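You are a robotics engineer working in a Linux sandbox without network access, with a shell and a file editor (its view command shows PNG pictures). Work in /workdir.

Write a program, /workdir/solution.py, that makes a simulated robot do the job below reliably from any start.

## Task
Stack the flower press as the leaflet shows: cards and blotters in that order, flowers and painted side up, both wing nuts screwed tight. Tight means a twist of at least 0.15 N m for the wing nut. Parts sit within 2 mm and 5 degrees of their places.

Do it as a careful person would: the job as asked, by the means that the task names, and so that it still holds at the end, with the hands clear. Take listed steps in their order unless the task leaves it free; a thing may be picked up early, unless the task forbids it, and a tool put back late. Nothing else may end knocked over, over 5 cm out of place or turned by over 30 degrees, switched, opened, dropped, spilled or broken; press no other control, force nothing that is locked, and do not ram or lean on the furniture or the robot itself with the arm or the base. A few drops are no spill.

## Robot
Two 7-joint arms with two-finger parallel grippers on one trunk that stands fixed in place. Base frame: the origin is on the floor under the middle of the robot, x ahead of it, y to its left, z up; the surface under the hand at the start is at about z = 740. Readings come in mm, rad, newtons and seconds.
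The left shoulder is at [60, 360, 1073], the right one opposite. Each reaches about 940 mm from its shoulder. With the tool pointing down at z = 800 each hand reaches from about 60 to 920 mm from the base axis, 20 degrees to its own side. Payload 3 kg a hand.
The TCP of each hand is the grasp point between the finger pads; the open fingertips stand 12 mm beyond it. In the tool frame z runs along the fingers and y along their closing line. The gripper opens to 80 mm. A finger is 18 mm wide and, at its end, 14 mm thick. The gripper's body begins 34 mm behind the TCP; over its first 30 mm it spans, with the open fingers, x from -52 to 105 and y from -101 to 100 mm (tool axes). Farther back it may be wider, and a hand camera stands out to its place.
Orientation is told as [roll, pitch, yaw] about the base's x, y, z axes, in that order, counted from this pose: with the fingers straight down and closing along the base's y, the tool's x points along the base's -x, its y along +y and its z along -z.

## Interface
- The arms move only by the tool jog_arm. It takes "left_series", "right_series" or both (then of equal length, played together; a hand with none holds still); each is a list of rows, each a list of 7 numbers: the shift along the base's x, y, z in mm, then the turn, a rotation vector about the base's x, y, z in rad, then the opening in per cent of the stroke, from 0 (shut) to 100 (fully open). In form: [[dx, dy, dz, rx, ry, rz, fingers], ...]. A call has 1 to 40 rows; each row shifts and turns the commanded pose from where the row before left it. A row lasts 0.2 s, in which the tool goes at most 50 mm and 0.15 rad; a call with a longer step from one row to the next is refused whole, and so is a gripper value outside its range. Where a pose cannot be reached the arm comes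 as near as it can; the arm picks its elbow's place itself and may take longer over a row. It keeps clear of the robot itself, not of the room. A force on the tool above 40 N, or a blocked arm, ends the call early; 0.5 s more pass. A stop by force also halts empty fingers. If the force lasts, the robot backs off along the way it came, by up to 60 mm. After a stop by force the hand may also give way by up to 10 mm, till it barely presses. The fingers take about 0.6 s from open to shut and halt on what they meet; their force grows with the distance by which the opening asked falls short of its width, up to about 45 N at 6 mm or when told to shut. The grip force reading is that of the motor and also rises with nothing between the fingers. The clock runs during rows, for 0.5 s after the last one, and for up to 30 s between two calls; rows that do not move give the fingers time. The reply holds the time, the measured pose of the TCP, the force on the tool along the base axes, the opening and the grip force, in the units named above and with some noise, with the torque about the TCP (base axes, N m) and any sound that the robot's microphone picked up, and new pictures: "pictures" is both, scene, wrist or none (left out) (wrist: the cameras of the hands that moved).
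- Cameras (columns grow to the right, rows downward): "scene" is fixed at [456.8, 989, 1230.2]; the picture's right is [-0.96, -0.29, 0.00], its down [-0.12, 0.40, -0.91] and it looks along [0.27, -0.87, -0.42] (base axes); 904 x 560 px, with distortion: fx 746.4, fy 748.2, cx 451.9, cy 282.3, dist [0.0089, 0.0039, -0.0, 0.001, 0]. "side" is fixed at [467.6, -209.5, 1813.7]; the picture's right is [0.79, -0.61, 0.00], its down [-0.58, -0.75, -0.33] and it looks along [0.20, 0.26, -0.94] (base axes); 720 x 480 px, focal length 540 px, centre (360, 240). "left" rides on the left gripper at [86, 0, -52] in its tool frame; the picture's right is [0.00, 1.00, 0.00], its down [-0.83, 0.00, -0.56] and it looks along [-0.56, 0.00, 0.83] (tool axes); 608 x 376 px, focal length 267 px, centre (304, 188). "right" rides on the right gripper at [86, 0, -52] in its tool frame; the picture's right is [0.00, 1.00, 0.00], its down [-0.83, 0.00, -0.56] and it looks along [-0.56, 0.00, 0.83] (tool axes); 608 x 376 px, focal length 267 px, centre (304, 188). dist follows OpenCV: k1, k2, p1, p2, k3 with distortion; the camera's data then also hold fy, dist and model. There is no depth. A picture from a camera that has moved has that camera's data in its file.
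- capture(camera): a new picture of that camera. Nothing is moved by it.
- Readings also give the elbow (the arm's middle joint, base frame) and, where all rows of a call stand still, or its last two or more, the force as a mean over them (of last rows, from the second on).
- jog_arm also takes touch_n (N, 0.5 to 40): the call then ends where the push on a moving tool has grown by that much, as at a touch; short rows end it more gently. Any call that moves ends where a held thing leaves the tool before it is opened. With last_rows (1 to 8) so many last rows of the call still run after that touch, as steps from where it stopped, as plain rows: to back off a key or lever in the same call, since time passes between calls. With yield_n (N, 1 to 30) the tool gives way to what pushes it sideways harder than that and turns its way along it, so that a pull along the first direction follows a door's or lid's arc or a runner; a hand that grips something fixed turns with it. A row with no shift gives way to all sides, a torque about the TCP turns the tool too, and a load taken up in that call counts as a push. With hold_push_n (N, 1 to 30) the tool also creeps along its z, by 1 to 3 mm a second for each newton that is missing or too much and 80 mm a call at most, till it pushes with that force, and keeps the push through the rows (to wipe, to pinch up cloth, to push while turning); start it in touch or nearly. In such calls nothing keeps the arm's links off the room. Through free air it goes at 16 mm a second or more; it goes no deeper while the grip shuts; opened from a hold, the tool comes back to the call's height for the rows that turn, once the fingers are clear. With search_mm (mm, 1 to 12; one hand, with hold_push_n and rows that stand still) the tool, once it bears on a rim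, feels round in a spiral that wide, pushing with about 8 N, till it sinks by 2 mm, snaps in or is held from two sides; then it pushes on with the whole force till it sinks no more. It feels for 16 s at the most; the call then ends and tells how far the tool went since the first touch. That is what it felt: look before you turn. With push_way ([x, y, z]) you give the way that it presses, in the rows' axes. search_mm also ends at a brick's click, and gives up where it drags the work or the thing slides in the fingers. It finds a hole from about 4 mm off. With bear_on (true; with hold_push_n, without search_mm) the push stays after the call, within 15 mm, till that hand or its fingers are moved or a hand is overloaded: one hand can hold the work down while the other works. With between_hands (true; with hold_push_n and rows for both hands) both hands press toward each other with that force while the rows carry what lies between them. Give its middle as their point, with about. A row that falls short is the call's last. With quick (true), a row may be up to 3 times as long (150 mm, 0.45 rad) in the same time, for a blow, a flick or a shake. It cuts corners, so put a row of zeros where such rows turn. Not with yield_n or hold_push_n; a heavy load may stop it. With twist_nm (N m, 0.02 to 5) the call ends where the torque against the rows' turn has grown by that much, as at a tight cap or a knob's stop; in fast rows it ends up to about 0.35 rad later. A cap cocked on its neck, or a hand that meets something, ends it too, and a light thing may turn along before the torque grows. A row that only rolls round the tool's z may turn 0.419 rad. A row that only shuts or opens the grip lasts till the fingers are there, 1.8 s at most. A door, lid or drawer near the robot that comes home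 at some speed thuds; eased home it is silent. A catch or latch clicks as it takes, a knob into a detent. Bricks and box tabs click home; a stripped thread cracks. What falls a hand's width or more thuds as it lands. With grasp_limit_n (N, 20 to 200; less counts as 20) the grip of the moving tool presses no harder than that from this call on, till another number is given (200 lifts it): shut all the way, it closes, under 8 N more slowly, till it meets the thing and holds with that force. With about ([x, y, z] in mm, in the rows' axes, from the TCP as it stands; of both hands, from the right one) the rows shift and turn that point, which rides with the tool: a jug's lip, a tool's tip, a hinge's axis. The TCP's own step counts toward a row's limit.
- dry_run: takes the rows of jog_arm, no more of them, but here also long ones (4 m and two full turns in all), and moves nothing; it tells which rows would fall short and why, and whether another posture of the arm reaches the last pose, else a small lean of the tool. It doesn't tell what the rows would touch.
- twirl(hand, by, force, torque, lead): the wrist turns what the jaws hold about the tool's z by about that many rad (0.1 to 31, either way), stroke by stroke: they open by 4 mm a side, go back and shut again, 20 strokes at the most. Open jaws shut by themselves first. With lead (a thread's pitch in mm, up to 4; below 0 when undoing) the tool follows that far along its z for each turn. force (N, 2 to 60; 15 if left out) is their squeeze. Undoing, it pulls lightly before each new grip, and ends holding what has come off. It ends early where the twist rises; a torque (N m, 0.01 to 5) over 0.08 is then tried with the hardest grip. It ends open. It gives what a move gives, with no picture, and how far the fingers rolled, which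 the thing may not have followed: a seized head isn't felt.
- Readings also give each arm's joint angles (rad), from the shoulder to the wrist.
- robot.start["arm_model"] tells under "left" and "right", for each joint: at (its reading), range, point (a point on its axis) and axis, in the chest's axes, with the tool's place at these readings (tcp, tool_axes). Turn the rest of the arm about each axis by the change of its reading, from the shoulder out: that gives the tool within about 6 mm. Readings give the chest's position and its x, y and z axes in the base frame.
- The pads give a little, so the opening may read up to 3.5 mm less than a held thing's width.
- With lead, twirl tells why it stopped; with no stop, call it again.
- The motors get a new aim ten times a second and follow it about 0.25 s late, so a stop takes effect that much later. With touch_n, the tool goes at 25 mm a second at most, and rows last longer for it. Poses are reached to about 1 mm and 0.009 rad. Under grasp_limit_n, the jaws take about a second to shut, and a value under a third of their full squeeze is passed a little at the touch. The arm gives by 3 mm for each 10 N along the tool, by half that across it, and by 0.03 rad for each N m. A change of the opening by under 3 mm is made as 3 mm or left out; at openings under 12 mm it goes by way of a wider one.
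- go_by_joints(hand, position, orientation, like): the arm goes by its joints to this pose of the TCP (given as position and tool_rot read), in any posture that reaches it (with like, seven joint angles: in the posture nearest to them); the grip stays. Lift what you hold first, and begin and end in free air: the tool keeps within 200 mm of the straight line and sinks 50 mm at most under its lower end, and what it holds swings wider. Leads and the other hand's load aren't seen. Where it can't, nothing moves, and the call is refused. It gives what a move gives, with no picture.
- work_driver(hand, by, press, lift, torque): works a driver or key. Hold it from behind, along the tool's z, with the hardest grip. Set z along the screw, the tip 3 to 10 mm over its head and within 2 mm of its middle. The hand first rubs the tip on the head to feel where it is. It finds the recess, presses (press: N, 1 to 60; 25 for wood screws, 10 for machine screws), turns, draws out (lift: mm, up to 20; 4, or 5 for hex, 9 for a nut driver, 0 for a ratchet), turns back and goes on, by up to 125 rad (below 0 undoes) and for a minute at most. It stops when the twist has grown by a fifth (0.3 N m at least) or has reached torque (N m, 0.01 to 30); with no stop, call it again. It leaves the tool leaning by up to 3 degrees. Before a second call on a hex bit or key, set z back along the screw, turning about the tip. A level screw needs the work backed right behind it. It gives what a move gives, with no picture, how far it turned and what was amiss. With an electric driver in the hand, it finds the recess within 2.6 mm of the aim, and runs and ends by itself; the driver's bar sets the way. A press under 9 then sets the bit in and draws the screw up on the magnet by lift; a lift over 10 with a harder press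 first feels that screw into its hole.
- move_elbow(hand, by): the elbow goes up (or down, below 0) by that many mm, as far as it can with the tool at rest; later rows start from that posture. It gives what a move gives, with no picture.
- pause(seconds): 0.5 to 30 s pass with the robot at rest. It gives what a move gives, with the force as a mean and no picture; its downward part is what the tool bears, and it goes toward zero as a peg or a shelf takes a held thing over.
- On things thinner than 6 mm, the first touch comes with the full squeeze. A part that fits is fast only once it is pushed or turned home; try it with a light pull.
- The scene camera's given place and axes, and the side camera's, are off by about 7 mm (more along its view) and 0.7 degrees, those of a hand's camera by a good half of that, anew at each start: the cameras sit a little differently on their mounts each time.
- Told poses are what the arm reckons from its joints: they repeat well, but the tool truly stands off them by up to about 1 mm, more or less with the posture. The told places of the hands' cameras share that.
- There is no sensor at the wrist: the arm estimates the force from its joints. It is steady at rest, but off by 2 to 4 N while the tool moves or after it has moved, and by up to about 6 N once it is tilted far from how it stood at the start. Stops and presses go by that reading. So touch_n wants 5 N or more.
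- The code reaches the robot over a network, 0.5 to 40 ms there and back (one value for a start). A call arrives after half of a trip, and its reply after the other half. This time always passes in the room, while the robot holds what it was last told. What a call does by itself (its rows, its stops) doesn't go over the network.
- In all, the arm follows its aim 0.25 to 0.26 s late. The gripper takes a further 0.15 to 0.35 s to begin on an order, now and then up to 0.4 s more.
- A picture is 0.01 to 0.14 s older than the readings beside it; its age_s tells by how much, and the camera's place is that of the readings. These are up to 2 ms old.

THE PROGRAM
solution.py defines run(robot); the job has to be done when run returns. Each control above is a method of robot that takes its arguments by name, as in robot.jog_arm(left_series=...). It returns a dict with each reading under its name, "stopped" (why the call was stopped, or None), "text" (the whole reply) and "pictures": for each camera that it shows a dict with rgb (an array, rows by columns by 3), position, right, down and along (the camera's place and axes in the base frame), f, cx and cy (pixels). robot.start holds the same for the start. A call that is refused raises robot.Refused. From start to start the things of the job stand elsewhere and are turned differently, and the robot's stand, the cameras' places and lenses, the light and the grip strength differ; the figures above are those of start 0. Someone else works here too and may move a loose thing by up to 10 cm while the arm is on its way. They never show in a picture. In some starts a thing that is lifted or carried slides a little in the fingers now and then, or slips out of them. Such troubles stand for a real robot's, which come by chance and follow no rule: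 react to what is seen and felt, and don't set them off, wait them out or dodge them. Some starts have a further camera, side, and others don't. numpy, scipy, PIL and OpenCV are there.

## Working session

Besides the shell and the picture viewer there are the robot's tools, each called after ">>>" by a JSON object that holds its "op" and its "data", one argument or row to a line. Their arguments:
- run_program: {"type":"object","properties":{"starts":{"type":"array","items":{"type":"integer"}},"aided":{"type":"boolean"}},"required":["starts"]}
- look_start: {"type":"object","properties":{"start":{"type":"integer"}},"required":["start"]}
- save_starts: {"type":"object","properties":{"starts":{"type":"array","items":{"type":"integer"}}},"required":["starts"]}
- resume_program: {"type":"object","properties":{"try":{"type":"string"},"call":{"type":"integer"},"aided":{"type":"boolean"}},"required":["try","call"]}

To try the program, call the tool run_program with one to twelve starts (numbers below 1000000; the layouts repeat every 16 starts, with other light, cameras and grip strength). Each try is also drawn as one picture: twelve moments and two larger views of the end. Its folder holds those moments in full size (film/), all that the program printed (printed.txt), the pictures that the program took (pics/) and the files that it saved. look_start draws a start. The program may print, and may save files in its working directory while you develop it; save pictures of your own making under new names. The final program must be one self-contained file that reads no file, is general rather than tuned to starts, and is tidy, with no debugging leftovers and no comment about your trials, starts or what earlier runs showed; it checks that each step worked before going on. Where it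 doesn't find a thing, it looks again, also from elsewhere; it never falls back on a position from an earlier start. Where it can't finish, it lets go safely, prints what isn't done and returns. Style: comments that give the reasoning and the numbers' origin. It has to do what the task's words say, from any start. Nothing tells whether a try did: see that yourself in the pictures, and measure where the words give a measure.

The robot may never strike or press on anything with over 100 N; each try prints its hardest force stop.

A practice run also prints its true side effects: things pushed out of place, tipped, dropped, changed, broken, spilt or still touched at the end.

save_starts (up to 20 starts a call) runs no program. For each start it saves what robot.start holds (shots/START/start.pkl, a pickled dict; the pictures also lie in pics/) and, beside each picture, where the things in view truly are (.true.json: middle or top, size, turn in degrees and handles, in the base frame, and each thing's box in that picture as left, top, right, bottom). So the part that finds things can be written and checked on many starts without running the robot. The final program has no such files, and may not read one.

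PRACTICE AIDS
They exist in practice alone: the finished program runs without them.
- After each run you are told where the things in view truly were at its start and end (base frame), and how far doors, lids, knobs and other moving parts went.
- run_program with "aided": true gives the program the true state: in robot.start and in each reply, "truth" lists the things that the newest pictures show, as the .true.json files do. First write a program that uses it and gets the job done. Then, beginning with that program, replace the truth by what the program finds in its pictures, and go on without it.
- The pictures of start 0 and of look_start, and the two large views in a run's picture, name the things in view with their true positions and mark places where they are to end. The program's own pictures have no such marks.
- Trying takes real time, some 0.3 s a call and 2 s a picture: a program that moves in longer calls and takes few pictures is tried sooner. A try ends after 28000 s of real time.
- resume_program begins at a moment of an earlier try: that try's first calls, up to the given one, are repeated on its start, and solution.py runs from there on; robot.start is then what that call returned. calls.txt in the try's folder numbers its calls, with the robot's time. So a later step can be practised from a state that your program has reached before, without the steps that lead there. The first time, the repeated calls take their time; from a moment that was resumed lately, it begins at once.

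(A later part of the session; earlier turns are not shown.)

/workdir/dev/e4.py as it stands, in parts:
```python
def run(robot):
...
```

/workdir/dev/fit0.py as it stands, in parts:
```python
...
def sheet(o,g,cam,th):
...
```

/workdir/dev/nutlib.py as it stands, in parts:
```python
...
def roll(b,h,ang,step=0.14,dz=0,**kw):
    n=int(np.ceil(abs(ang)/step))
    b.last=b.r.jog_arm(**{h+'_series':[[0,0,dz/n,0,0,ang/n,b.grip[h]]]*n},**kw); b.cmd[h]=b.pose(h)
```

View /workdir/pics/m1.png

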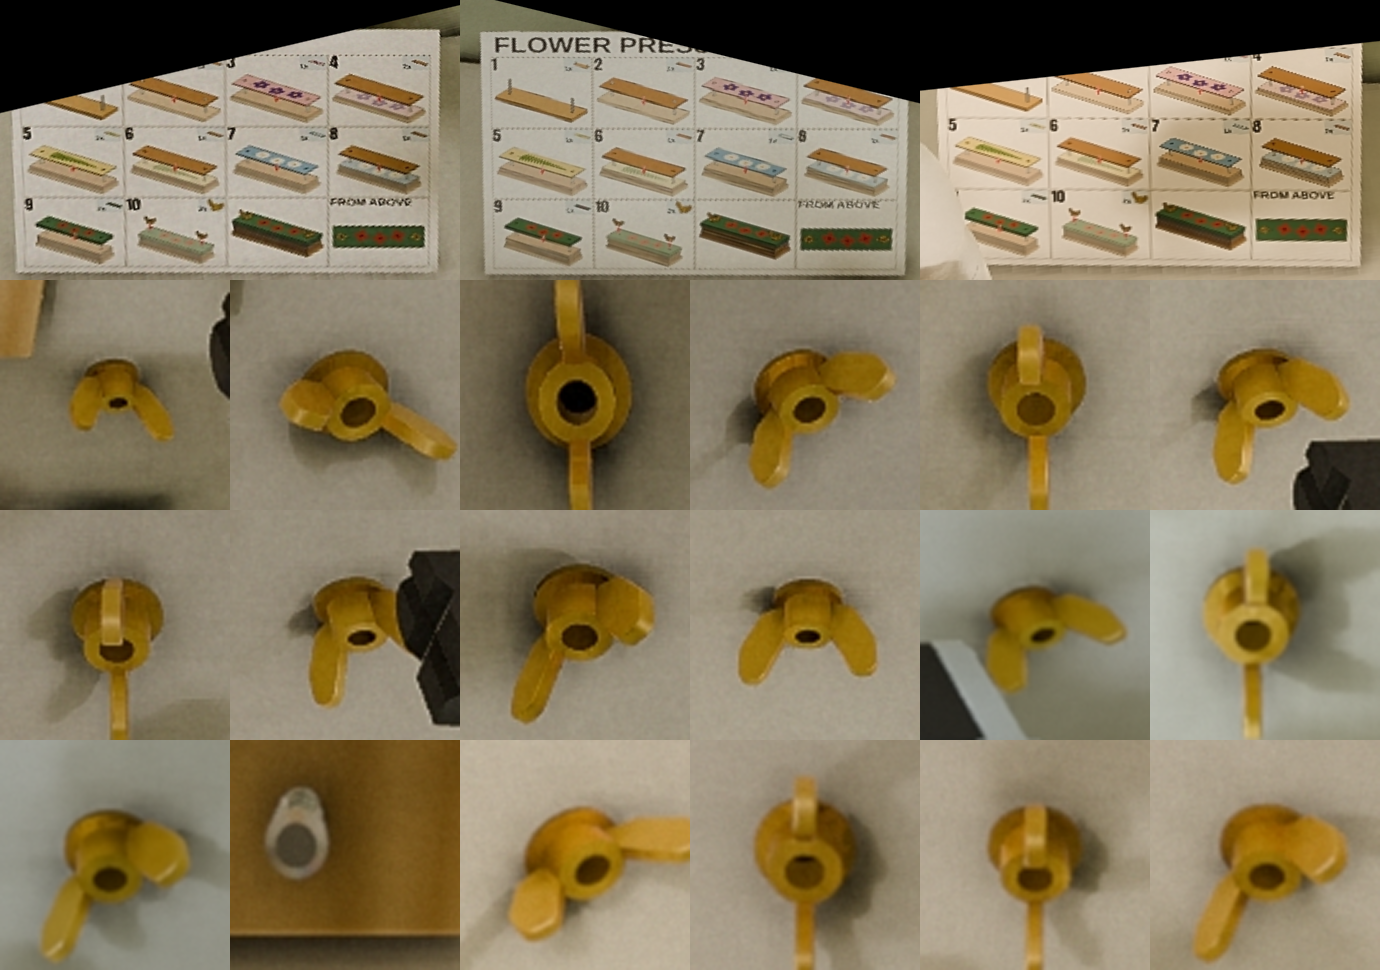

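```bash
mkdir -p /workdir/src; cd /workdir; cat > src/a_head.py <<'E'
"""Stack the flower press as its leaflet shows and screw both wing nuts tight.

The holes clear the bolts by 0.7 mm, but the hand cameras sit several mm off
their told places.  So each hand first calibrates its camera on a sheet.  From
then on a part is found by its colour, measured by its outline just before it
is taken, measured again in the hand, and checked once it has been put down.

Units are mm, rad, N and N m.  A pose is a 4 x 4 matrix in the base frame.  A
hand's pose has its origin at the TCP, z up toward the wrist, y along the
closing line and x pointing away from the camera.  A board's pose has its
origin in the middle of the top face and x along the length; a nut's has it
under the flange and x along the wings.
"""
from collections import namedtuple
from functools import cached_property

import cv2
import numpy as np
from scipy.optimize import least_squares
from scipy.spatial.transform import Rotation

# ------------------------------------------------------------------ the parts
# All sizes were measured on the parts.

Board = namedtuple("Board", "name colour length width thick")
BASE = Board("base", "wood", 200.0, 60.0, 12.0)
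CARD = Board("card", "wood", 194.0, 54.0, 4.0)
PANSY = Board("pansy blotter", "pink", 194.0, 54.0, 3.0)
FERN = Board("fern blotter", "yellow", 194.0, 54.0, 3.0)
DAISY = Board("daisy blotter", "blue", 194.0, 54.0, 3.0)
TOP = Board("top board", "green", 200.0, 56.0, 10.0)
ORDER = (CARD, PANSY, CARD, FERN, CARD, DAISY, CARD, TOP)  # leaflet steps 2 to 9

TABLE = 740.0
RAILS = TABLE + 14.0     # the sheets lie on drying rests of this height
BOLT_X = 82.0            # bolts and holes lie this far from a board's middle
BOLT_R = 3.0
BOLT_TOP = TABLE + 57.0
HOLE_R = 3.72
NUT_HEIGHT = 20.0
# A wing's outline as (distance from the axis, height over the flange's foot).
WING = ((5.0, 4.0), (9.0, 4.5), (15.0, 10.0), (17.0, 16.0), (15.5, 19.5),
        (12.0, 20.0), (8.0, 16.0), (5.0, 11.0))

# The leaflet is 420 mm wide and leans back by 0.675 mm for each mm of height.
# Its bottom row has three green drawings, 38 mm over the table, at these
# places to the left of its middle.
LEAFLET_HALF, LEAFLET_LEAN = 210.0, 0.675
DRAWINGS_AT, DRAWINGS_HEIGHT = (152.0, -47.0, -151.0), 38.0

# Colours as ranges of log(R/G), log(G/B) and log(G), each less the table's own
# value in the same picture, which takes out the camera's cast and exposure.
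COLOURS = {
    "wood": ((0.11, 0.50), (0.20, 1.10), (-1.00, 0.05)),
    "pink": ((0.07, 0.40), (-0.30, 0.04), (-0.90, 0.40)),
    "yellow": ((-0.10, 0.12), (0.10, 0.90), (-0.30, 0.50)),
    "blue": ((-0.55, -0.09), (-0.45, -0.05), (-0.90, 0.40)),
    "green": ((-0.90, -0.17), (0.12, 1.00), (-1.80, -0.10)),
    "brass": ((0.05, 0.70), (0.80, 4.00), (-1.30, 0.20)),
    "table": ((-0.08, 0.10), (-0.10, 0.24), (-0.75, 0.40)),
}


class Trouble(Exception):
    """A step can't be done; the message says why."""


# ------------------------------------------------------------------- geometry

def pose_at(x=0.0, y=0.0, z=0.0, yaw=0.0, pitch=0.0, roll=0.0):
    pose = np.eye(4)
    pose[:3, :3] = Rotation.from_euler("xyz", [roll, pitch, yaw]).as_matrix()
    pose[:3, 3] = x, y, z
    return pose


def shifted(pose, x=0.0, y=0.0, z=0.0):
    """The pose, shifted along the base frame's axes."""
    return pose_at(x, y, z) @ pose


def at_height(pose, z):
    return shifted(pose, z=z - pose[2, 3])


def level(pose, z=None):
    """The pose without its tilt, and at height z if that is given."""
    return pose_at(*pose[:2, 3], pose[2, 3] if z is None else z, yaw_of(pose))


def yaw_of(pose):
    return np.arctan2(pose[1, 0] - pose[0, 1], pose[0, 0] + pose[1, 1])


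def tilt_of(pose):
    return np.arccos(np.clip(pose[2, 2], -1.0, 1.0))


def wrap(angle, period=2 * np.pi):
    return (angle + period / 2) % period - period / 2


def facing(pose, yaw):
    """Of a two-ended part's two poses, the one whose x is nearer to yaw."""
    if np.cos(yaw_of(pose) - yaw) < 0:
        return pose @ pose_at(yaw=np.pi)
    return pose


def apply(pose, points):
    return np.asarray(points, float) @ pose[:3, :3].T + pose[:3, 3]


def into(pose, points):
    """Points of the base frame, told in the pose's own axes."""
    return (np.asarray(points, float) - pose[:3, 3]) @ pose[:3, :3]


def apart(a, b):
    """The level distance between two poses."""
    return np.linalg.norm(a[:2, 3] - b[:2, 3])


def box(xs, ys, zs):
    return np.array([(x, y, z) for x in xs for y in ys for z in zs], float)


def circle(radius, z, count=24):
    angle = np.arange(count) * 2 * np.pi / count
    return np.c_[radius * np.cos(angle), radius * np.sin(angle), np.full(count, z)]


E
cat > src/b_vision.py <<'E'
# ------------------------------------------------------------------- pictures

def sample(image, uv, outside=None):
    """The image's values at the places uv, an array of rows x columns x 2."""
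    border = cv2.BORDER_REPLICATE if outside is None else cv2.BORDER_CONSTANT
    return cv2.remap(image, uv.astype(np.float32), None, cv2.INTER_LINEAR,
                     borderMode=border, borderValue=outside or 0)


def fill(mask, uv, value):
    """Paint the convex hull of the points uv, to a sixteenth of a pixel."""
    hull = cv2.convexHull(np.round(np.clip(uv, -2000, 4000) * 16).astype(np.int32))
    cv2.fillConvexPoly(mask, hull, value, shift=4)


class View:
    """A hand camera's picture, with the hand's pose when it was taken."""

    def __init__(self, arm, picture):
        self.arm, self.hand, self.opening = arm, arm.pose, arm.width
        self.focal = picture["f"]
        self.centre = np.array([picture["cx"], picture["cy"]]) - 0.5  # in pixel indices
        self.rgb = cv2.GaussianBlur(picture["rgb"].astype(np.float32), (0, 0), 0.7)

    @property
    def eye(self):
        return self.hand @ self.arm.mount

    def project(self, points, eye=None):
        seen = into(self.eye if eye is None else eye, points)
        return seen[..., :2] / np.maximum(seen[..., 2:], 1.0) * self.focal + self.centre

    def unproject(self, uv, z):
        """The point at height z that is seen at uv."""
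        ray = self.eye[:3, :3] @ np.r_[(np.asarray(uv) - self.centre) / self.focal, 1.0]
        return self.eye[:3, 3] + ray * (z - self.eye[2, 3]) / min(ray[2], -1e-3)

    @cached_property
    def clear(self):
        """1 where the picture shows the room, 0 on the fingers and at its rim."""
        mask = np.zeros(self.rgb.shape[:2], np.uint8)
        mask[2:-2, 2:-2] = 1
        half = self.opening / 2
        finger = np.r_[box((-12, 12), (half - 1, half + 18), (-14, 14)),
                       box((-14, 14), (half + 8, half + 32), (30,))]
        for side in (1, -1):
            fill(mask, self.project(apply(self.hand, finger * (1, side, 1))), 0)
        return mask.astype(np.float32)

    @cached_property
    def tone(self):
        """Each pixel's log(R/G), log(G/B) and log(G), less the table's."""
        red, green, blue = np.moveaxis(np.log(self.rgb + 4), 2, 0)
        tone = np.dstack([red - green, green - blue, green])
        pixels = tone[::4, ::4][self.clear[::4, ::4] > 0]
        pixels = pixels[pixels[:, 2] > np.percentile(pixels[:, 2], 25)]
        # The table is the commonest hue near a warm white: a mean shift finds it.
        white = np.array([0.04, 0.12])
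        for spread in (0.10, 0.07, 0.05, 0.04, 0.04, 0.04):
            weight = np.exp(-0.5 * ((pixels[:, :2] - white) ** 2).sum(1) / spread ** 2) + 1e-12
            white = weight @ pixels[:, :2] / weight.sum()
        bright = np.percentile(pixels[weight > 0.3 * weight.max(), 2], 75)
        return tone - np.float32([*white, bright])

    def likeness(self, colour):
        """From 0 to 1, how well each pixel has that colour."""
        low, high = np.float32(COLOURS[colour]).T
        inside = np.minimum(self.tone - low, high - self.tone) / np.float32([0.05, 0.06, 0.15])
        return np.clip(inside.min(2) + 0.5, 0, 1)

    def edges(self, points, tangents, reach):
        """Look up to reach pixels to either side of an outline for its edge.

        Gives where the edge is seen, the outline's normal there, and whether
        an edge was seen at all.  Of two edges the nearer one is favoured.
        """
        uv = self.project(points)
        along = self.project(points + 0.1 * tangents) - uv
        along /= np.linalg.norm(along, axis=1, keepdims=True) + 1e-9
        normal = along[:, ::-1] * (1, -1)
        steps = np.arange(-reach - 1, reach + 1.01, 0.5)
        lines = uv[:, None] + normal[:, None] * steps[:, None]
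        profile = sum(sample(self.rgb, lines + k * along[:, None]) for k in (-1, 0, 1)) / 3
        slope = np.linalg.norm(profile[:, 2:] - profile[:, :-2], axis=2)
        steps = steps[1:-1]
        best = (slope * np.exp(-0.5 * (steps / reach) ** 2)).argmax(1).clip(1, len(steps) - 2)
        before, peak, after = (slope[np.arange(len(uv)), best + k] for k in (-1, 0, 1))
        vertex = (before - after) / np.minimum(before - 2 * peak + after, -1e-3)
        found = uv + normal * (steps[best] + 0.25 * vertex.clip(-2, 2))[:, None]
        return found, normal, peak > 4  # the grain alone gives slopes of 1 to 3

    def shows(self, points):
        return sample(self.clear, self.project(points)[None], outside=0.0)[0] > 0.99


class Plan:
    """A square of a level plane, seen from above as rows (x) and columns (y)."""

    def __init__(self, x, y, half, cell=2.0):
        self.cell, self.corner = cell, np.array([x - half, y - half])
        steps = np.arange(0, 2 * half + cell, cell)
        self.xy = np.stack(np.meshgrid(steps, steps, indexing="ij"), 2) + self.corner

    def of(self, view, image, z, unseen):
        """What the image shows at height z; the value unseen where it shows nothing."""
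        uv = view.project(np.dstack([self.xy, np.full(self.xy.shape[:2], z)]))
        seen = sample(view.clear, uv, outside=0.0)
        return sample(image, uv) * seen + np.float32(unseen) * (1 - seen)

    def index(self, points):
        """Column and row of points of the base frame."""
        return ((points[..., :2] - self.corner) / self.cell)[..., ::-1]

    def match(self, image, pattern, size, yaws, least):
        """Places (score, x, y, yaw), best first, where the image is like the pattern.

        pattern(u, v) gives where the colour should be and where it shouldn't;
        the score is the colour's share in the first less that in the second.
        """
        steps = np.arange(-(size // self.cell), size // self.cell + 1) * self.cell
        x, y = np.meshgrid(steps, steps, indexing="ij")
        best, turn = np.full(image.shape, -1.0, np.float32), np.zeros(image.shape)
        for yaw in yaws:
            on, off = pattern(x * np.cos(yaw) + y * np.sin(yaw), y * np.cos(yaw) - x * np.sin(yaw))
            score = cv2.filter2D(image, -1, np.float32(on / on.sum() - off / off.sum()))
            turn[score > best] = yaw
            best = np.maximum(best, score)
        peaks = (best >= cv2.dilate(best, np.ones((21, 21)))) & (best > least)
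        return sorted(((best[i, j], *self.xy[i, j], turn[i, j]) for i, j in np.argwhere(peaks)),
                      reverse=True)


def whole_table():
    """All that the hands can reach, and the leaflet behind it."""
    return Plan(700.0, 150.0, 600.0, 2.5)


# ------------------------------------------------------- finding things by colour

def spot_boards(view, board, z, plan, yaws=np.radians(np.arange(0, 180, 3))):
    """(score, pose), best first, of rectangles of the board's size and colour.

    Only a band on either side of the rim counts, so the flowers don't.
    """
    def rim(u, v):
        out = np.maximum(abs(u) - board.length / 2, abs(v) - board.width / 2)
        return (-9 < out) & (out < -1), (2 < out) & (out < 8)

    image = plan.of(view, view.likeness(board.colour), z, unseen=0.4)
    return [(score, pose_at(x, y, z, yaw))
            for score, x, y, yaw in plan.match(image, rim, 116, yaws, least=0.4)]


def spot_leaflet(view):
    """(score, pose) of the middle of the leaflet's lower edge, x pointing into it."""
    def drawings(u, v):
        bars = (abs(u) < 10) & (abs(v[..., None] - DRAWINGS_AT).min(-1) < 36)
        return bars, (abs(u) > 30) & (abs(u) < 45) & (abs(v) < 190)

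    plan = whole_table()
    image = plan.of(view, view.likeness("green"), TABLE + DRAWINGS_HEIGHT, unseen=0.0)
    return [(score, pose_at(x, y, TABLE, yaw) @ pose_at(-DRAWINGS_HEIGHT * LEAFLET_LEAN))
            for score, x, y, yaw in plan.match(image, drawings, 200,
                                               np.radians(np.arange(-30, 31, 2)), least=0.1)]


def spot_nuts(view, z=TABLE):
    """(score, pose), best first, of brass spots as big as a nut standing at height z."""
    count, labels, stats, middles = cv2.connectedComponentsWithStats(
        np.uint8(view.likeness("brass") * view.clear > 0.5))
    found = []
    for k in range(1, count):
        point = view.unproject(middles[k], z + 9)
        scale = into(view.eye, point)[2] / view.focal  # mm per pixel
        area, span = stats[k, cv2.CC_STAT_AREA] * scale ** 2, stats[k, 2:4].max() * scale
        if 90 < area < 800 and span < 60:  # a nut's outline holds 250 to 450 mm2
            found.append((view.tone[labels == k, 1].mean(), pose_at(*point[:2], z)))
    return sorted(found, key=lambda spot: -spot[0])


# ------------------------------------------------- measuring things by outline

def board_outline(board):
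    """The edges of a board's top face that stand out against what lies below."""
    half_x, half_y = board.length / 2, board.width / 2

    def outline(eye):
        rows = []
        for side in (1, -1):
            if eye[1] * side < half_y + 4:  # else the side face shows beside the edge
                rows += [(x, side * half_y, 0, 1, 0, 0) for x in np.linspace(-90, 90, 30)]
            if eye[0] * side < half_x + 4:
                rows += [(side * half_x, y, 0, 0, 1, 0) for y in np.linspace(-22, 22, 12)]
            for x, y, _ in () if board is BASE else circle(1.0, 0.0):
                hole = np.array([side * BOLT_X, 0.0])
                if (hole - eye[:2]) @ (x, y) * board.thick < 0.15 * eye[2]:  # no inner wall
                    rows.append((hole[0] + HOLE_R * x, HOLE_R * y, 0, -y, x, 0))
        return np.array(rows, float)
    return outline


def bolt_outline(places, shaft):
    """The outline of bolts with their tips at these x, down to shaft mm below the tips."""
    def outline(eye):
        rows = []
        for place in places:
            away = np.arctan2(-eye[1], place - eye[0])
            for angle in away + np.linspace(-1.4, 1.4, 13):  # the rim under the 1 mm chamfer
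                x, y = np.cos(angle), np.sin(angle)
                rows.append((place + BOLT_R * x, BOLT_R * y, -1, -y, x, 0))
            for angle in (away - np.pi / 2, away + np.pi / 2):
                rows += [(place + BOLT_R * np.cos(angle), BOLT_R * np.sin(angle), -z, 0, 0, 1)
                         for z in np.linspace(2, shaft, 8)]
        return np.array(rows, float)
    return outline


def trace(view, outline, pose, reach):
    """The outline's points in view, where their edges are seen, and how many are in view."""
    rows = outline(into(pose, view.eye[:3, 3]))
    rows = rows[view.shows(apply(pose, rows[:, :3]))]
    if len(rows) < 8:
        return np.empty((0, 3)), np.empty((0, 2)), np.empty((0, 2)), 1
    found, normal, seen = view.edges(apply(pose, rows[:, :3]), rows[:, 3:] @ pose[:3, :3].T, reach)
    return rows[seen, :3], found[seen], normal[seen], len(rows)


def misfit(view, traced, pose, eye=None):
    """How many pixels each traced edge lies off the outline at this pose."""
    points, found, normal, _ = traced
    return ((view.project(apply(pose, points), eye) - found) * normal).sum(1)


def fit_outline(view, outline, guess, spread, reaches=(10, 6, 4, 2.5, 2)):
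    """The pose near guess that puts the outline on the picture's edges, and its quality.

    spread tells how far the guess may be off in its x, y, z, yaw, pitch and
    roll.  The quality is the share of the outline that has an edge within a
    pixel: near 1 for a true fit, under a half for a false one.
    """
    step = np.zeros(6)
    for reach in reaches:
        traced = trace(view, outline, guess @ pose_at(*step * spread), reach)
        step = least_squares(
            lambda s: np.r_[misfit(view, traced, guess @ pose_at(*s * spread)), 0.5 * s],
            step, loss="soft_l1", f_scale=max(0.4, reach / 6), max_nfev=20).x
    pose = guess @ pose_at(*step * spread)
    traced = trace(view, outline, pose, 3)
    return pose, (abs(misfit(view, traced, pose)) < 1).sum() / traced[3]


def scan_outline(view, outline, guess, reach, step):
    """The shift of guess, by up to reach mm in its plane, with the sharpest edges."""
    rows = outline(into(guess, view.eye[:3, 3]))
    steps = np.arange(-reach, reach + step / 2, step)
    shifts = box(steps, steps, (0,))
    points = apply(guess, rows[:, :3] + shifts[:, None])
    uv = view.project(points)
    along = view.project(points + 0.1 * rows[:, 3:] @ guess[:3, :3].T) - uv
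    normal = along[..., ::-1] * (1, -1) / (np.linalg.norm(along, axis=2, keepdims=True) + 1e-9)
    slope = np.linalg.norm(sample(view.rgb, uv + normal) - sample(view.rgb, uv - normal), axis=2)
    score = (np.sqrt(slope) * sample(view.clear, uv, outside=0.0)).sum(1)
    return guess @ pose_at(*shifts[score.argmax()])


NUT_PIECES = [np.r_[circle(9.0, 0.0), circle(9.0, 2.0)], np.r_[circle(6.0, 2.0), circle(6.0, 12.0)]]
NUT_PIECES += [np.array([(side * r, y, z) for r, z in WING for y in (-1.5, 1.5)]) for side in (1, -1)]


def fit_nut(view, guesses, spread):
    """The pose near one of the guesses whose silhouette covers the brass best.

    Also gives the overlap of the two over their union, over 0.85 for a true fit.
    """
    middle = apply(guesses[0], (0, 0, 9))
    half = int(34 * view.focal / max(into(view.eye, middle)[2], 60))
    corner = np.round(view.project(middle)) - half
    window = np.dstack(np.meshgrid(*[np.arange(2 * half)] * 2)) + corner
    seen = sample(view.clear, window, outside=0.0)
    # Shade makes brass darker but no paler, so only the hue counts here.
    yellow = sample(view.tone[..., 1].copy(), window)
    peak = np.percentile(yellow, 96)
    brass = np.clip((yellow / max(peak, 0.9) - 0.3) / 0.3, 0, 1) * seen

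    def silhouette(pose):
        mask = np.zeros((6 * half, 6 * half), np.uint8)  # drawn three times as fine
        for piece in NUT_PIECES:
            fill(mask, (view.project(apply(pose, piece)) - corner) * 3 + 1, 255)
        return cv2.resize(mask, seen.shape, interpolation=cv2.INTER_AREA) / 255 * seen

    def overlap(pose):
        drawn = silhouette(pose)
        return np.minimum(drawn, brass).sum() / (np.maximum(drawn, brass).sum() + 1e-6)

    # Draughtsmen's pixels have no slope to follow, so go downhill by trial steps.
    def polish(guess):
        step, best = np.zeros(6), overlap(guess)
        for size in (0.6, 0.3, 0.15, 0.07, 0.03):
            for _ in range(6):
                before = best
                for axis in np.flatnonzero(spread):
                    for sign in (1, -1):
                        trial = step + sign * size * np.eye(6)[axis] * spread
                        score = overlap(guess @ pose_at(*trial))
                        if score > best:
                            step, best = trial, score
                if best == before:
                    break
        return guess @ pose_at(*step), best

    return max(map(polish, sorted(guesses, key=overlap)[-3:]), key=lambda fit: fit[1])


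def calibrate(arm, views, board, poses):
    """Correct the camera's mount so that all views show the board in one place.

    poses are the board's as fitted in each view alone.  The board is known to
    lie level on the rails, which fixes the camera's height.  Gives the median
    misfit in pixels.
    """
    outline, told = board_outline(board), arm.mount
    guess = level(poses[0], RAILS + board.thick)
    # The mount may be 4 mm and 0.01 rad off, more along its view; the board anywhere.
    spread = np.array([4, 4, 6, 0.01, 0.01, 0.01, 50, 50, 0.1, 0.5, 0.001, 0.001])
    step = np.zeros(12)

    def unpack(s):
        return told @ pose_at(*(s * spread)[:6]), guess @ pose_at(*(s * spread)[6:])

    def misfits(s):
        mount, pose = unpack(s)
        return np.concatenate([misfit(view, traced, pose, view.hand @ mount)
                               for view, traced in zip(views, traces)] + [0.3 * s])

    for reach in (3, 3, 2):
        traces = [trace(view, outline, pose, reach) for view, pose in zip(views, poses)]
        step = least_squares(misfits, step, loss="soft_l1", f_scale=0.4).x
        arm.mount, pose = unpack(step)
        poses = [pose] * len(views)
    return max(np.median(abs(misfit(view, traced, pose))) for view, traced in zip(views, traces))


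E
cat > dev/off.py <<'E'
# offline helpers: the vision part with a stand-in for the arm
import pickle,json,glob,sys,time
exec(open('/workdir/src/a_head.py').read()+open('/workdir/src/b_vision.py').read())
np.set_printoptions(precision=2,suppress=True,linewidth=170)
def hand_pose(d,h): 
    r,p,y=d[h+'_tool_rot']; return pose_at(*d[h+'_position'],y,p,r)
def told(pic):
    e=np.eye(4); e[:3,:3]=Rotation.from_matrix(np.array([pic['right'],pic['down'],pic['along']]).T).as_matrix(); e[:3,3]=pic['position']; return e
class FA:
    def __init__(s,d,h,pic): s.h=h; s.set(d); s.mount=np.linalg.inv(s.pose)@told(pic)
    def set(s,d): s.pose=hand_pose(d,s.h); s.width=d[s.h+'_grip_width']
    def view(s,d,pic): s.set(d); return View(s,pic)
def truth(r):
    T=r['truth']; return T['things'] if isinstance(T,dict) else T
def ps(p): return '(%.1f,%.1f,%.1f y%.1f t%.1f)'%(*p[:3,3],np.degrees(yaw_of(p)),np.degrees(tilt_of(p)))
def draw(view,outline,pose,im=None,col=(0,255,255)):
    im=view.rgb.astype('u1').copy() if im is None else im
    rows=outline(into(pose,view.eye[:3,3]))
    for u,v in view.project(apply(pose,rows[:,:3])):
        if 0<=u<607 and 0<=v<375: im[int(round(v)),int(round(u))]=col
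    return im
E
cat > dev/t_coarse.py <<'E'
from off import *
NAMES={'press base':BASE,'press card':CARD,'pansy blotter':PANSY,'fern blotter':FERN,'daisy blotter':DAISY,'top board':TOP}
stat={}
for d in sorted(glob.glob('/workdir/shots/*/'))[::1]:
    n=int(d.split('/')[-2]); s=pickle.load(open(d+'start.pkl','rb'))
    T={}
    for f in glob.glob(d+'pics/*.true.json'):
        for t in json.load(open(f))['things']: T[(t['name'],tuple(t['centre']))]=t
    T=list(T.values())
    for h in('left','right'):
        v=FA(s,h,s['pictures'][h]).view(s,s['pictures'][h]); plan=whole_table()
        for b in (CARD,PANSY,FERN,DAISY,TOP):
            sp=spot_boards(v,b,RAILS+b.thick,plan); used=set()
            for t in T:
                tb=NAMES.get(t['name'])
                if tb is None or tb.colour!=b.colour: continue
                P=pose_at(*t['centre'][:2],757,np.radians(t['yaw'])); vis=v.shows(apply(P,box(np.linspace(-97,97,9),(-27,27),(0,)))).mean()
                m=[(k,sc) for k,(sc,p) in enumerate(sp) if apart(p,P)<(25 if vis>.9 else 70) and abs(wrap(yaw_of(p)-yaw_of(P),np.pi))<.2]; used|={k for k,_ in m}
                if vis>.9:
                    stat.setdefault(tb.name,[]).append(m[0][1] if m else 0)
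                    if not m or m[0][1]<.55: print('low',n,h,tb.name,t['centre'],m)
            for k,(sc,p) in enumerate(sp):
                if k not in used:
                    stat.setdefault('false '+b.colour,[]).append(sc)
                    if sc>.5: print('false',n,h,b.name,'%.2f'%sc,ps(p))
        sp=spot_nuts(v); used=set()
        for t in T:
            if 'nut' in t['name']:
                P=pose_at(*t['centre']); m=[(k,sc) for k,(sc,p) in enumerate(sp) if apart(p,P)<25]; used|={k for k,_ in m}
                if v.shows(apply(P,box((-17,17),(-17,17),(0,)))).all():
                    stat.setdefault('nut',[]).append(m[0][1] if m else 0)
                    if not m: print('miss nut',n,h,t['centre'])
        stat.setdefault('false nut',[]).extend(sc for k,(sc,p) in enumerate(sp) if k not in used and 430<p[0,3]<900 and -300<p[1,3]<600)
for k,x in sorted(stat.items()): print(k,len(x),np.percentile(x,[0,5,25,50,75,100]) if x else '')
E
cd dev; time python3 t_coarse.py | tail -60
```

```text
Still running in the background as job /tmp/bash_jobs.1000/3baa2a7b3950 (pid 2260).
```

```bash
cd /workdir/dev; sleep 45; cat /tmp/bash_jobs.1000/3baa2a7b3950/stdout | tail -70; cat /tmp/bash_jobs.1000/3baa2a7b3950/stderr; top -bn1 | head -12
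```

```text
low 12 right base [637.0, 174.0, 768.0] [(0, np.float32(0.5390202))]
false 14 left card 0.51 (590.0,232.5,758.0 y87.0 t0.0)
false 16 left card 0.71 (450.0,282.5,758.0 y90.0 t0.0)
false 16 left card 0.63 (450.0,-50.0,758.0 y90.0 t0.0)
false 16 left card 0.63 (450.0,352.5,758.0 y90.0 t0.0)
false 16 left card 0.62 (450.0,-15.0,758.0 y90.0 t0.0)
false 16 left card 0.59 (450.0,420.0,758.0 y90.0 t0.0)
low 16 right base [632.0, 134.0, 768.0] [(0, np.float32(0.5257069))]
low 17 left base [572.0, 36.0, 768.0] [(4, np.float32(0.5352204))]
false 19 right card 0.53 (440.0,-357.5,758.0 y90.0 t0.0)
false 19 right card 0.52 (440.0,-435.0,758.0 y90.0 t0.0)
miss nut 24 left [821.0, 149.0, 750.0]
miss nut 24 left [614.0, 221.0, 750.0]
false 25 right fern blotter 0.60 (525.0,-115.0,757.0 y93.0 t0.0)
false 26 right card 0.52 (435.0,-175.0,758.0 y90.0 t0.0)
false 26 right card 0.52 (435.0,-145.0,758.0 y90.0 t0.0)
low 27 left base [674.0, -75.0, 768.0] [(3, np.float32(0.54842025))]
false 27 right card 0.70 (400.0,-422.5,758.0 y90.0 t0.0)
false 27 right card 0.54 (400.0,-65.0,758.0 y90.0 t0.0)
false 29 right card 0.66 (395.0,-390.0,758.0 y90.0 t0.0)
false 29 right card 0.59 (395.0,-430.0,758.0 y90.0 t0.0)
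low 29 right top board [881.0, -237.0, 759.0] [(0, np.float32(0.506909))]
false 30 left card 0.55 (1285.0,262.5,758.0 y54.0 t0.0)
false 30 left card 0.54 (590.0,235.0,758.0 y87.0 t0.0)
false 30 left card 0.52 (1262.5,232.5,758.0 y54.0 t0.0)
false 31 right card 0.51 (392.5,-442.5,758.0 y90.0 t0.0)
base 40 [0.53 0.54 0.61 0.71 0.79 0.96]
card 107 [0.61 0.64 0.7  0.77 0.83 0.9 ]
daisy blotter 46 [0.8  0.86 0.89 0.91 0.93 0.97]
false blue 1 [0.43 0.43 0.43 0.43 0.43 0.43]
false green 19 [0.4  0.41 0.42 0.45 0.47 0.5 ]
false nut 152 [0.82 0.84 0.9  0.95 1.   1.23]
false pink 1 [0.48 0.48 0.48 0.48 0.48 0.48]
false wood 145 [0.4  0.4  0.41 0.42 0.45 0.71]
false yellow 5 [0.4  0.41 0.41 0.43 0.46 0.6 ]
fern blotter 33 [0.7  0.77 0.85 0.9  0.94 0.97]
nut 104 [0.   1.26 1.43 1.5  1.61 1.82]
pansy blotter 49 [0.68 0.79 0.86 0.89 0.92 0.97]
top board 40 [0.51 0.69 0.75 0.8  0.86 0.93]

real	9m54.225s
user	9m52.077s
sys	0m2.709s
top - 12:14:00 up  1:42,  0 users,  load average: 0.48, 0.77, 0.47
Tasks: 81 total, 1 running, 79 sleep, 0 d-sleep, 0 stopped, 1 zombie
%Cpu(s):  0.0 us,  0.0 sy,  0.0 ni,100.0 id,  0.0 wa,  0.0 hi,  0.0 si,  0.0 st 
MiB Mem :   3984.7 total,   3763.6 free,    262.3 used,    164.1 buff/cache     
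MiB Swap:      0.0 total,      0.0 free,      0.0 used.   3722.4 avail Mem 

  PID USER      PR  NI    VIRT    RES    SHR S  %CPU  %MEM     TIME+ COMMAND
    1 root      10 -10   65068  12788   9960 S   0.0   0.3   0:25.98 process_a+
    2 root      20   0       0      0      0 S   0.0   0.0   0:00.00 kthreadd
    3 root      20   0       0      0      0 S   0.0   0.0   0:00.00 pool_work+
    4 root       0 -20       0      0      0 I   0.0   0.0   0:00.00 kworker/R+
    5 root       0 -20       0      0      0 I   0.0   0.0   0:00.00 kworker/R+
```

```bash
cd /workdir/dev; sed -i 's/return Plan(700.0, 150.0, 600.0, 2.5)/return Plan(700.0, 150.0, 570.0, 3.0)/' ../src/b_vision.py; cat > t_fine.py <<'E'
from off import *
def find(v,b,c,z):
    sp=spot_boards(v,b,z,Plan(c[0],c[1],140,2.)); sp=[s for s in sp if np.linalg.norm(s[1][:2,3]-c[:2])<30]
    return sp[0] if sp else (0,None)
FREE=np.array([4,4,6,.03,.015,.015]); FLAT=np.array([3,3,.4,.03,.003,.003])
ims=[]; ARM={}
for run in('008_start0','008_start1','008_start6','008_start8'):
    log=pickle.load(open(f'../runs/{run}/log.pkl','rb'))
    for h,b,nm in(('left',CARD,'press card'),('right',DAISY,'daisy blotter')):
        L=[l for l in log if l[1]==h and l[0]=='sheet']; arm=FA(L[0][3],h,L[0][2]['pictures'][h]); m0=arm.mount
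        vs=[arm.view(l[3],l[2]['pictures'][h]) for l in L]; c=vs[0].hand[:3,3]
        t=min([t for t in truth(L[0][2]) if t['name']==nm],key=lambda t:np.linalg.norm(t['centre'][:2]-c[:2]))
        poses=[];q=[]
        for v in vs:
            sc,p=find(v,b,c,RAILS+b.thick); p=facing(p,np.radians(t['yaw']))
            p,qq=fit_outline(v,board_outline(b),p,FREE); poses.append(p); q.append((sc,qq))
        r=calibrate(arm,vs,b,poses); d=np.linalg.inv(m0)@arm.mount
        print(run,h,'score/q',np.array(q).T.ravel(),'res %.2f'%r,'dm',d[:3,3],t['centre'],t['yaw'])
        g=pose_at(*t['centre'][:2],RAILS+b.thick,np.radians(t['yaw']))
        print('    ',*[ps(fit_outline(v,board_outline(b),g,FLAT)[0]) for v in vs])
        ARM[run,h]=arm
    arm=ARM[run,'left']
    for l in log:
        if l[0]=='base':
            v=arm.view(l[3],l[2]['pictures']['left']); t=[t for t in truth(l[2]) if t['name']=='press base']
            if not t: continue
            t=t[0]; g=facing(pose_at(t['centre'][0]+1,t['centre'][1]-1,752,np.radians(t['yaw']+.5)),yaw_of(v.hand))
            p,q=fit_outline(v,board_outline(BASE),g,FLAT); p2,q2=fit_outline(v,bolt_outline((-82,82),25),level(p,BOLT_TOP),np.array([1,1,.1,.01,1e-4,1e-4]),(3,2,2))
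            print('   base',t['centre'][:2],ps(p),'%.2f'%q,'bolts',ps(p2),'%.2f'%q2, 'eye',into(p,v.eye[:3,3]))
            if len(ims)<4 or run[-1]=='8': ims.append(draw(v,bolt_outline((-82,82),25),p2,draw(v,board_outline(BASE),p)))
    for l in log:
        if l[0]=='nut':
            v=arm.view(l[3],l[2]['pictures']['left']); sp=spot_nuts(v); sp=sorted(sp,key=lambda s:apart(s[1],v.hand))
            if not sp: print('no nut');continue
            t0=time.time(); p,q=fit_nut(v,[sp[0][1]@pose_at(yaw=a) for a in np.arange(12)*np.pi/12],np.array([5,5,0,.4,0,0]))
            t=min([t for t in truth(l[2]) if 'nut' in t['name']],key=lambda t:np.linalg.norm(t['centre'][:2]-p[:2,3]))
            print('   nut',t['centre'][:2],t['yaw'],ps(p),'%.2f %.1fs'%(q,time.time()-t0))
pickle.dump({k:a.mount for k,a in ARM.items()},open('mounts.pkl','wb'))
E
time python3 t_fine.py
```

```text
008_start0 left score/q [0.89 0.71 0.74 0.77 0.76 1.   0.92 0.97 0.96 0.97] res 0.25 dm [-3.49 -3.46 -1.54] [679.0, 398.0, 756.0] -78.0
     (679.3,396.8,758.1 y-78.1 t0.0) (679.4,396.8,758.0 y-78.3 t0.1) (679.5,396.7,758.0 y-78.3 t0.0) (679.4,396.9,757.9 y-78.1 t0.0) (679.4,396.8,757.9 y-78.2 t0.1)
008_start0 right score/q [0.94 0.82 0.84 0.81 0.78 1.   0.96 0.99 0.96 0.93] res 0.23 dm [ 1.03  5.34 -1.52] [627.0, -146.0, 755.0] -87.0
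     (626.8,-146.4,756.9 y-86.5 t0.1) (626.9,-146.2,757.4 y-86.6 t0.1) (626.8,-146.1,757.0 y-86.6 t0.1) (626.9,-146.2,757.1 y-86.6 t0.1) (626.9,-146.2,757.0 y-86.6 t0.1)
   base [632.0, 134.0] (632.1,133.2,751.1 y-67.8 t0.0) 0.99 bolts (631.8,133.8,795.9 y-67.5 t0.0) 0.47 eye [-89.81  -3.86 159.29]
   base [632.0, 134.0] (632.4,132.3,750.9 y-67.7 t0.1) 0.96 bolts (632.0,133.5,797.3 y-67.6 t0.0) 0.84 eye [-91.02  -3.35 119.54]
   base [632.0, 134.0] (632.4,133.7,751.6 y-67.8 t0.1) 1.00 bolts (632.2,134.4,797.0 y-67.9 t0.0) 0.79 eye [ 66.27  -2.31 119.15]
   base [632.0, 134.0] (632.5,131.0,750.7 y-67.6 t0.2) 0.99 bolts (631.4,133.1,797.0 y-67.8 t0.0) 0.84 eye [-170.48   -4.21  119.28]
   base [632.0, 134.0] (631.3,132.9,751.7 y-67.5 t0.1) 0.96 bolts (631.6,133.2,797.0 y-67.7 t0.0) 0.69 eye [-75.37 -89.   118.92]
   base [632.0, 134.0] (632.9,133.6,752.0 y-67.6 t0.0) 0.96 bolts (632.4,133.5,797.0 y-67.4 t0.0) 0.90 eye [-126.44   74.85  127.1 ]
   nut [788.0, 105.0] -30.0 (787.7,103.1,740.0 y150.4 t0.0) 0.82 0.1s
   nut [737.0, 39.0] 9.0 (736.6,38.5,740.0 y8.1 t0.0) 0.90 0.1s
   nut [737.0, 39.0] 9.0 (736.8,38.4,740.0 y8.9 t0.0) 0.81 0.1s
   nut [737.0, 39.0] 9.0 (736.4,37.9,740.0 y-171.6 t0.0) 0.86 0.1s
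008_start1 left score/q [0.86 0.62 0.8  0.61 0.61 0.96 0.73 0.97 0.93 0.95] res 0.42 dm [ 2.53  3.54 -0.53] [597.0, 269.0, 756.0] -96.0
     (597.3,268.7,757.8 y-96.3 t0.1) (596.7,268.7,758.2 y-96.2 t0.1) (597.1,268.4,757.9 y-96.1 t0.0) (596.9,269.3,758.2 y-96.2 t0.2) (596.8,268.8,758.0 y-96.2 t0.2)
008_start1 right score/q [0.94 0.85 0.79 0.86 0.81 1.   0.98 1.   1.   0.94] res 0.30 dm [-1.02 -1.14 -5.14] [573.0, -280.0, 755.0] -94.0
     (573.2,-280.3,756.9 y-93.7 t0.1) (573.1,-280.5,757.3 y-93.7 t0.2) (573.0,-280.4,757.0 y-93.8 t0.0) (573.2,-280.6,757.3 y-93.7 t0.1) (573.1,-280.4,757.0 y-93.7 t0.1)
   base [572.0, 36.0] (572.4,36.5,751.4 y-121.9 t0.1) 0.99 bolts (573.4,36.7,795.2 y-122.0 t0.0) 0.60 eye [-84.09   2.09 161.82]
   base [572.0, 36.0] (572.4,36.2,751.4 y-121.8 t0.1) 0.99 bolts (572.9,36.1,795.6 y-121.4 t0.0) 0.33 eye [-84.27   1.58 122.02]
   base [572.0, 36.0] (573.4,36.2,751.1 y-121.9 t0.1) 0.95 bolts (573.9,36.9,797.0 y-121.8 t0.0) 0.83 eye [ 72.02   0.77 122.39]
   base [572.0, 36.0] (571.7,35.2,750.9 y-121.8 t0.3) 0.99 bolts (572.9,36.4,797.0 y-121.7 t0.0) 0.66 eye [-164.08    2.32  121.64]
   base [572.0, 36.0] (572.0,36.4,751.3 y-121.6 t0.1) 1.00 bolts (572.2,36.8,797.0 y-121.6 t0.0) 0.69 eye [-80.81 -83.09 121.93]
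   base [572.0, 36.0] (573.6,36.7,752.0 y-121.7 t0.0) 0.92 bolts (572.8,36.3,797.0 y-121.5 t0.0) 0.66 eye [-117.88   73.38  131.34]
   nut [734.0, -1.0] -102.0 (735.5,-0.8,740.0 y76.6 t0.0) 0.86 0.0s
   nut [734.0, -1.0] -102.0 (734.2,-1.5,740.0 y76.2 t0.0) 0.81 0.1s
   nut [734.0, -1.0] -102.0 (733.8,-2.3,740.0 y75.3 t0.0) 0.81 0.1s
   nut [734.0, -1.0] -102.0 (676.1,180.1,740.0 y145.3 t0.0) 0.61 0.1s
008_start6 left score/q [0.83 0.61 0.7  0.64 0.58 1.   0.69 0.66 0.7  0.61] res 0.30 dm [-5.34  1.59 -4.66] [615.0, 433.0, 756.0] -80.0
     (614.8,432.8,758.0 y-79.3 t0.0) (615.1,432.9,758.2 y-79.3 t0.1) (615.0,432.7,758.0 y-79.3 t0.0) (615.0,432.6,758.4 y-79.3 t0.1) (615.1,432.8,758.1 y-79.3 t0.0)
008_start6 right score/q [0.97 0.88 0.85 0.86 0.86 1.   0.97 1.   0.99 0.92] res 0.21 dm [ 0.84  0.26 -0.38] [680.0, -106.0, 755.0] -93.0
     (680.3,-106.1,757.1 y-93.4 t0.1) (680.2,-106.0,757.1 y-93.4 t0.0) (680.2,-105.9,757.0 y-93.4 t0.2) (680.1,-106.2,757.0 y-93.4 t0.0) (680.2,-106.0,756.9 y-93.4 t0.1)
   base [556.0, 189.0] (556.6,187.3,751.1 y-77.3 t0.3) 0.90 bolts (556.2,188.1,796.9 y-77.3 t0.0) 0.48 eye [-90.16  -5.41 163.61]
   base [556.0, 189.0] (556.6,187.1,751.2 y-77.4 t0.3) 0.90 bolts (556.4,187.2,797.2 y-77.4 t0.0) 0.66 eye [-90.92  -4.79 123.72]
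   base [556.0, 189.0] (554.3,188.0,751.6 y-77.3 t0.1) 1.00 bolts (554.1,188.4,797.0 y-77.3 t0.0) 0.76 eye [ 67.15  -4.85 124.  ]
   base [556.0, 189.0] (559.0,182.9,748.9 y-77.4 t0.1) 0.92 bolts (559.2,182.0,797.0 y-77.7 t0.0) 0.39 eye [-172.21   -5.51  126.13]
   base [556.0, 189.0] (557.1,188.1,751.4 y-77.4 t0.1) 0.96 bolts (557.2,188.0,797.0 y-77.4 t0.0) 0.55 eye [-75.17 -87.48 123.85]
   base [556.0, 189.0] (558.3,188.0,752.0 y-77.0 t0.0) 0.96 bolts (557.8,188.4,797.0 y-76.9 t0.0) 0.79 eye [-126.94   71.86  133.63]
   nut [693.0, 159.0] -120.0 (692.5,158.8,740.0 y60.0 t0.0) 0.80 0.1s
   nut [693.0, 159.0] -120.0 (693.0,158.5,740.0 y61.0 t0.0) 0.92 0.1s
   nut [693.0, 159.0] -120.0 (693.0,157.7,740.0 y60.0 t0.0) 0.88 0.1s
   nut [693.0, 159.0] -120.0 (692.4,158.4,740.0 y62.8 t0.0) 0.79 0.1s
008_start8 left score/q [0.87 0.63 0.83 0.64 0.64 0.78 0.88 0.99 0.95 0.91] res 0.32 dm [0.42 3.83 3.11] [647.0, 384.0, 756.0] -75.0
     (646.1,382.9,759.7 y-75.1 t1.1) (647.1,383.5,758.1 y-74.7 t0.1) (647.3,383.7,758.0 y-74.6 t0.1) (647.1,383.7,758.2 y-74.6 t0.1) (647.0,383.7,757.9 y-74.5 t0.1)
008_start8 right score/q [0.83 0.71 0.66 0.69 0.62 1.   0.75 0.51 1.   0.93] res 0.25 dm [-0.04  2.88 -7.89] [592.0, -206.0, 755.0] -82.0
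     (591.3,-206.2,757.2 y-82.4 t0.2) (591.3,-206.2,757.0 y-82.4 t0.2) (591.4,-206.2,756.9 y-82.4 t0.2) (591.2,-206.2,757.1 y-82.4 t0.0) (591.4,-206.2,757.1 y-82.4 t0.1)
   base [605.0, 64.0] (605.2,64.0,751.3 y-104.1 t0.1) 0.97 bolts (605.2,63.9,796.9 y-104.2 t0.0) 0.80 eye [-81.01  -0.18 159.47]
   base [605.0, 64.0] (605.2,63.9,751.0 y-104.1 t0.2) 0.94 bolts (605.3,64.2,796.8 y-104.3 t0.0) 0.50 eye [-81.15  -0.4  119.98]
   base [605.0, 64.0] (604.8,63.8,751.8 y-104.1 t0.0) 1.00 bolts (604.9,63.9,797.1 y-104.0 t0.0) 1.00 eye [ 74.04   1.18 119.37]
   base [605.0, 64.0] (604.7,61.9,751.0 y-104.1 t0.1) 1.00 bolts (605.5,63.5,797.0 y-104.2 t0.0) 0.66 eye [-161.44   -0.67  119.47]
   base [605.0, 64.0] (604.3,63.3,752.0 y-104.1 t0.0) 0.98 bolts (604.7,63.6,797.0 y-104.3 t0.0) 0.48 eye [-80.48 -82.21 118.87]
   base [605.0, 64.0] (606.2,64.3,752.0 y-104.1 t0.0) 0.96 bolts (608.3,64.2,797.0 y-104.6 t0.0) 0.66 eye [-116.67   68.87  128.43]
   nut [614.0, 221.0] -68.0 (614.1,221.1,740.0 y110.0 t0.0) 0.84 0.1s
   nut [614.0, 221.0] -68.0 (614.0,221.1,740.0 y110.9 t0.0) 0.85 0.1s
   nut [614.0, 221.0] -68.0 (614.2,220.9,740.0 y111.0 t0.0) 0.65 0.1s
   nut [614.0, 221.0] -68.0 (613.1,221.3,740.0 y113.1 t0.0) 0.85 0.1s
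real	0m14.845s
user	0m14.459s
sys	0m0.376s
```

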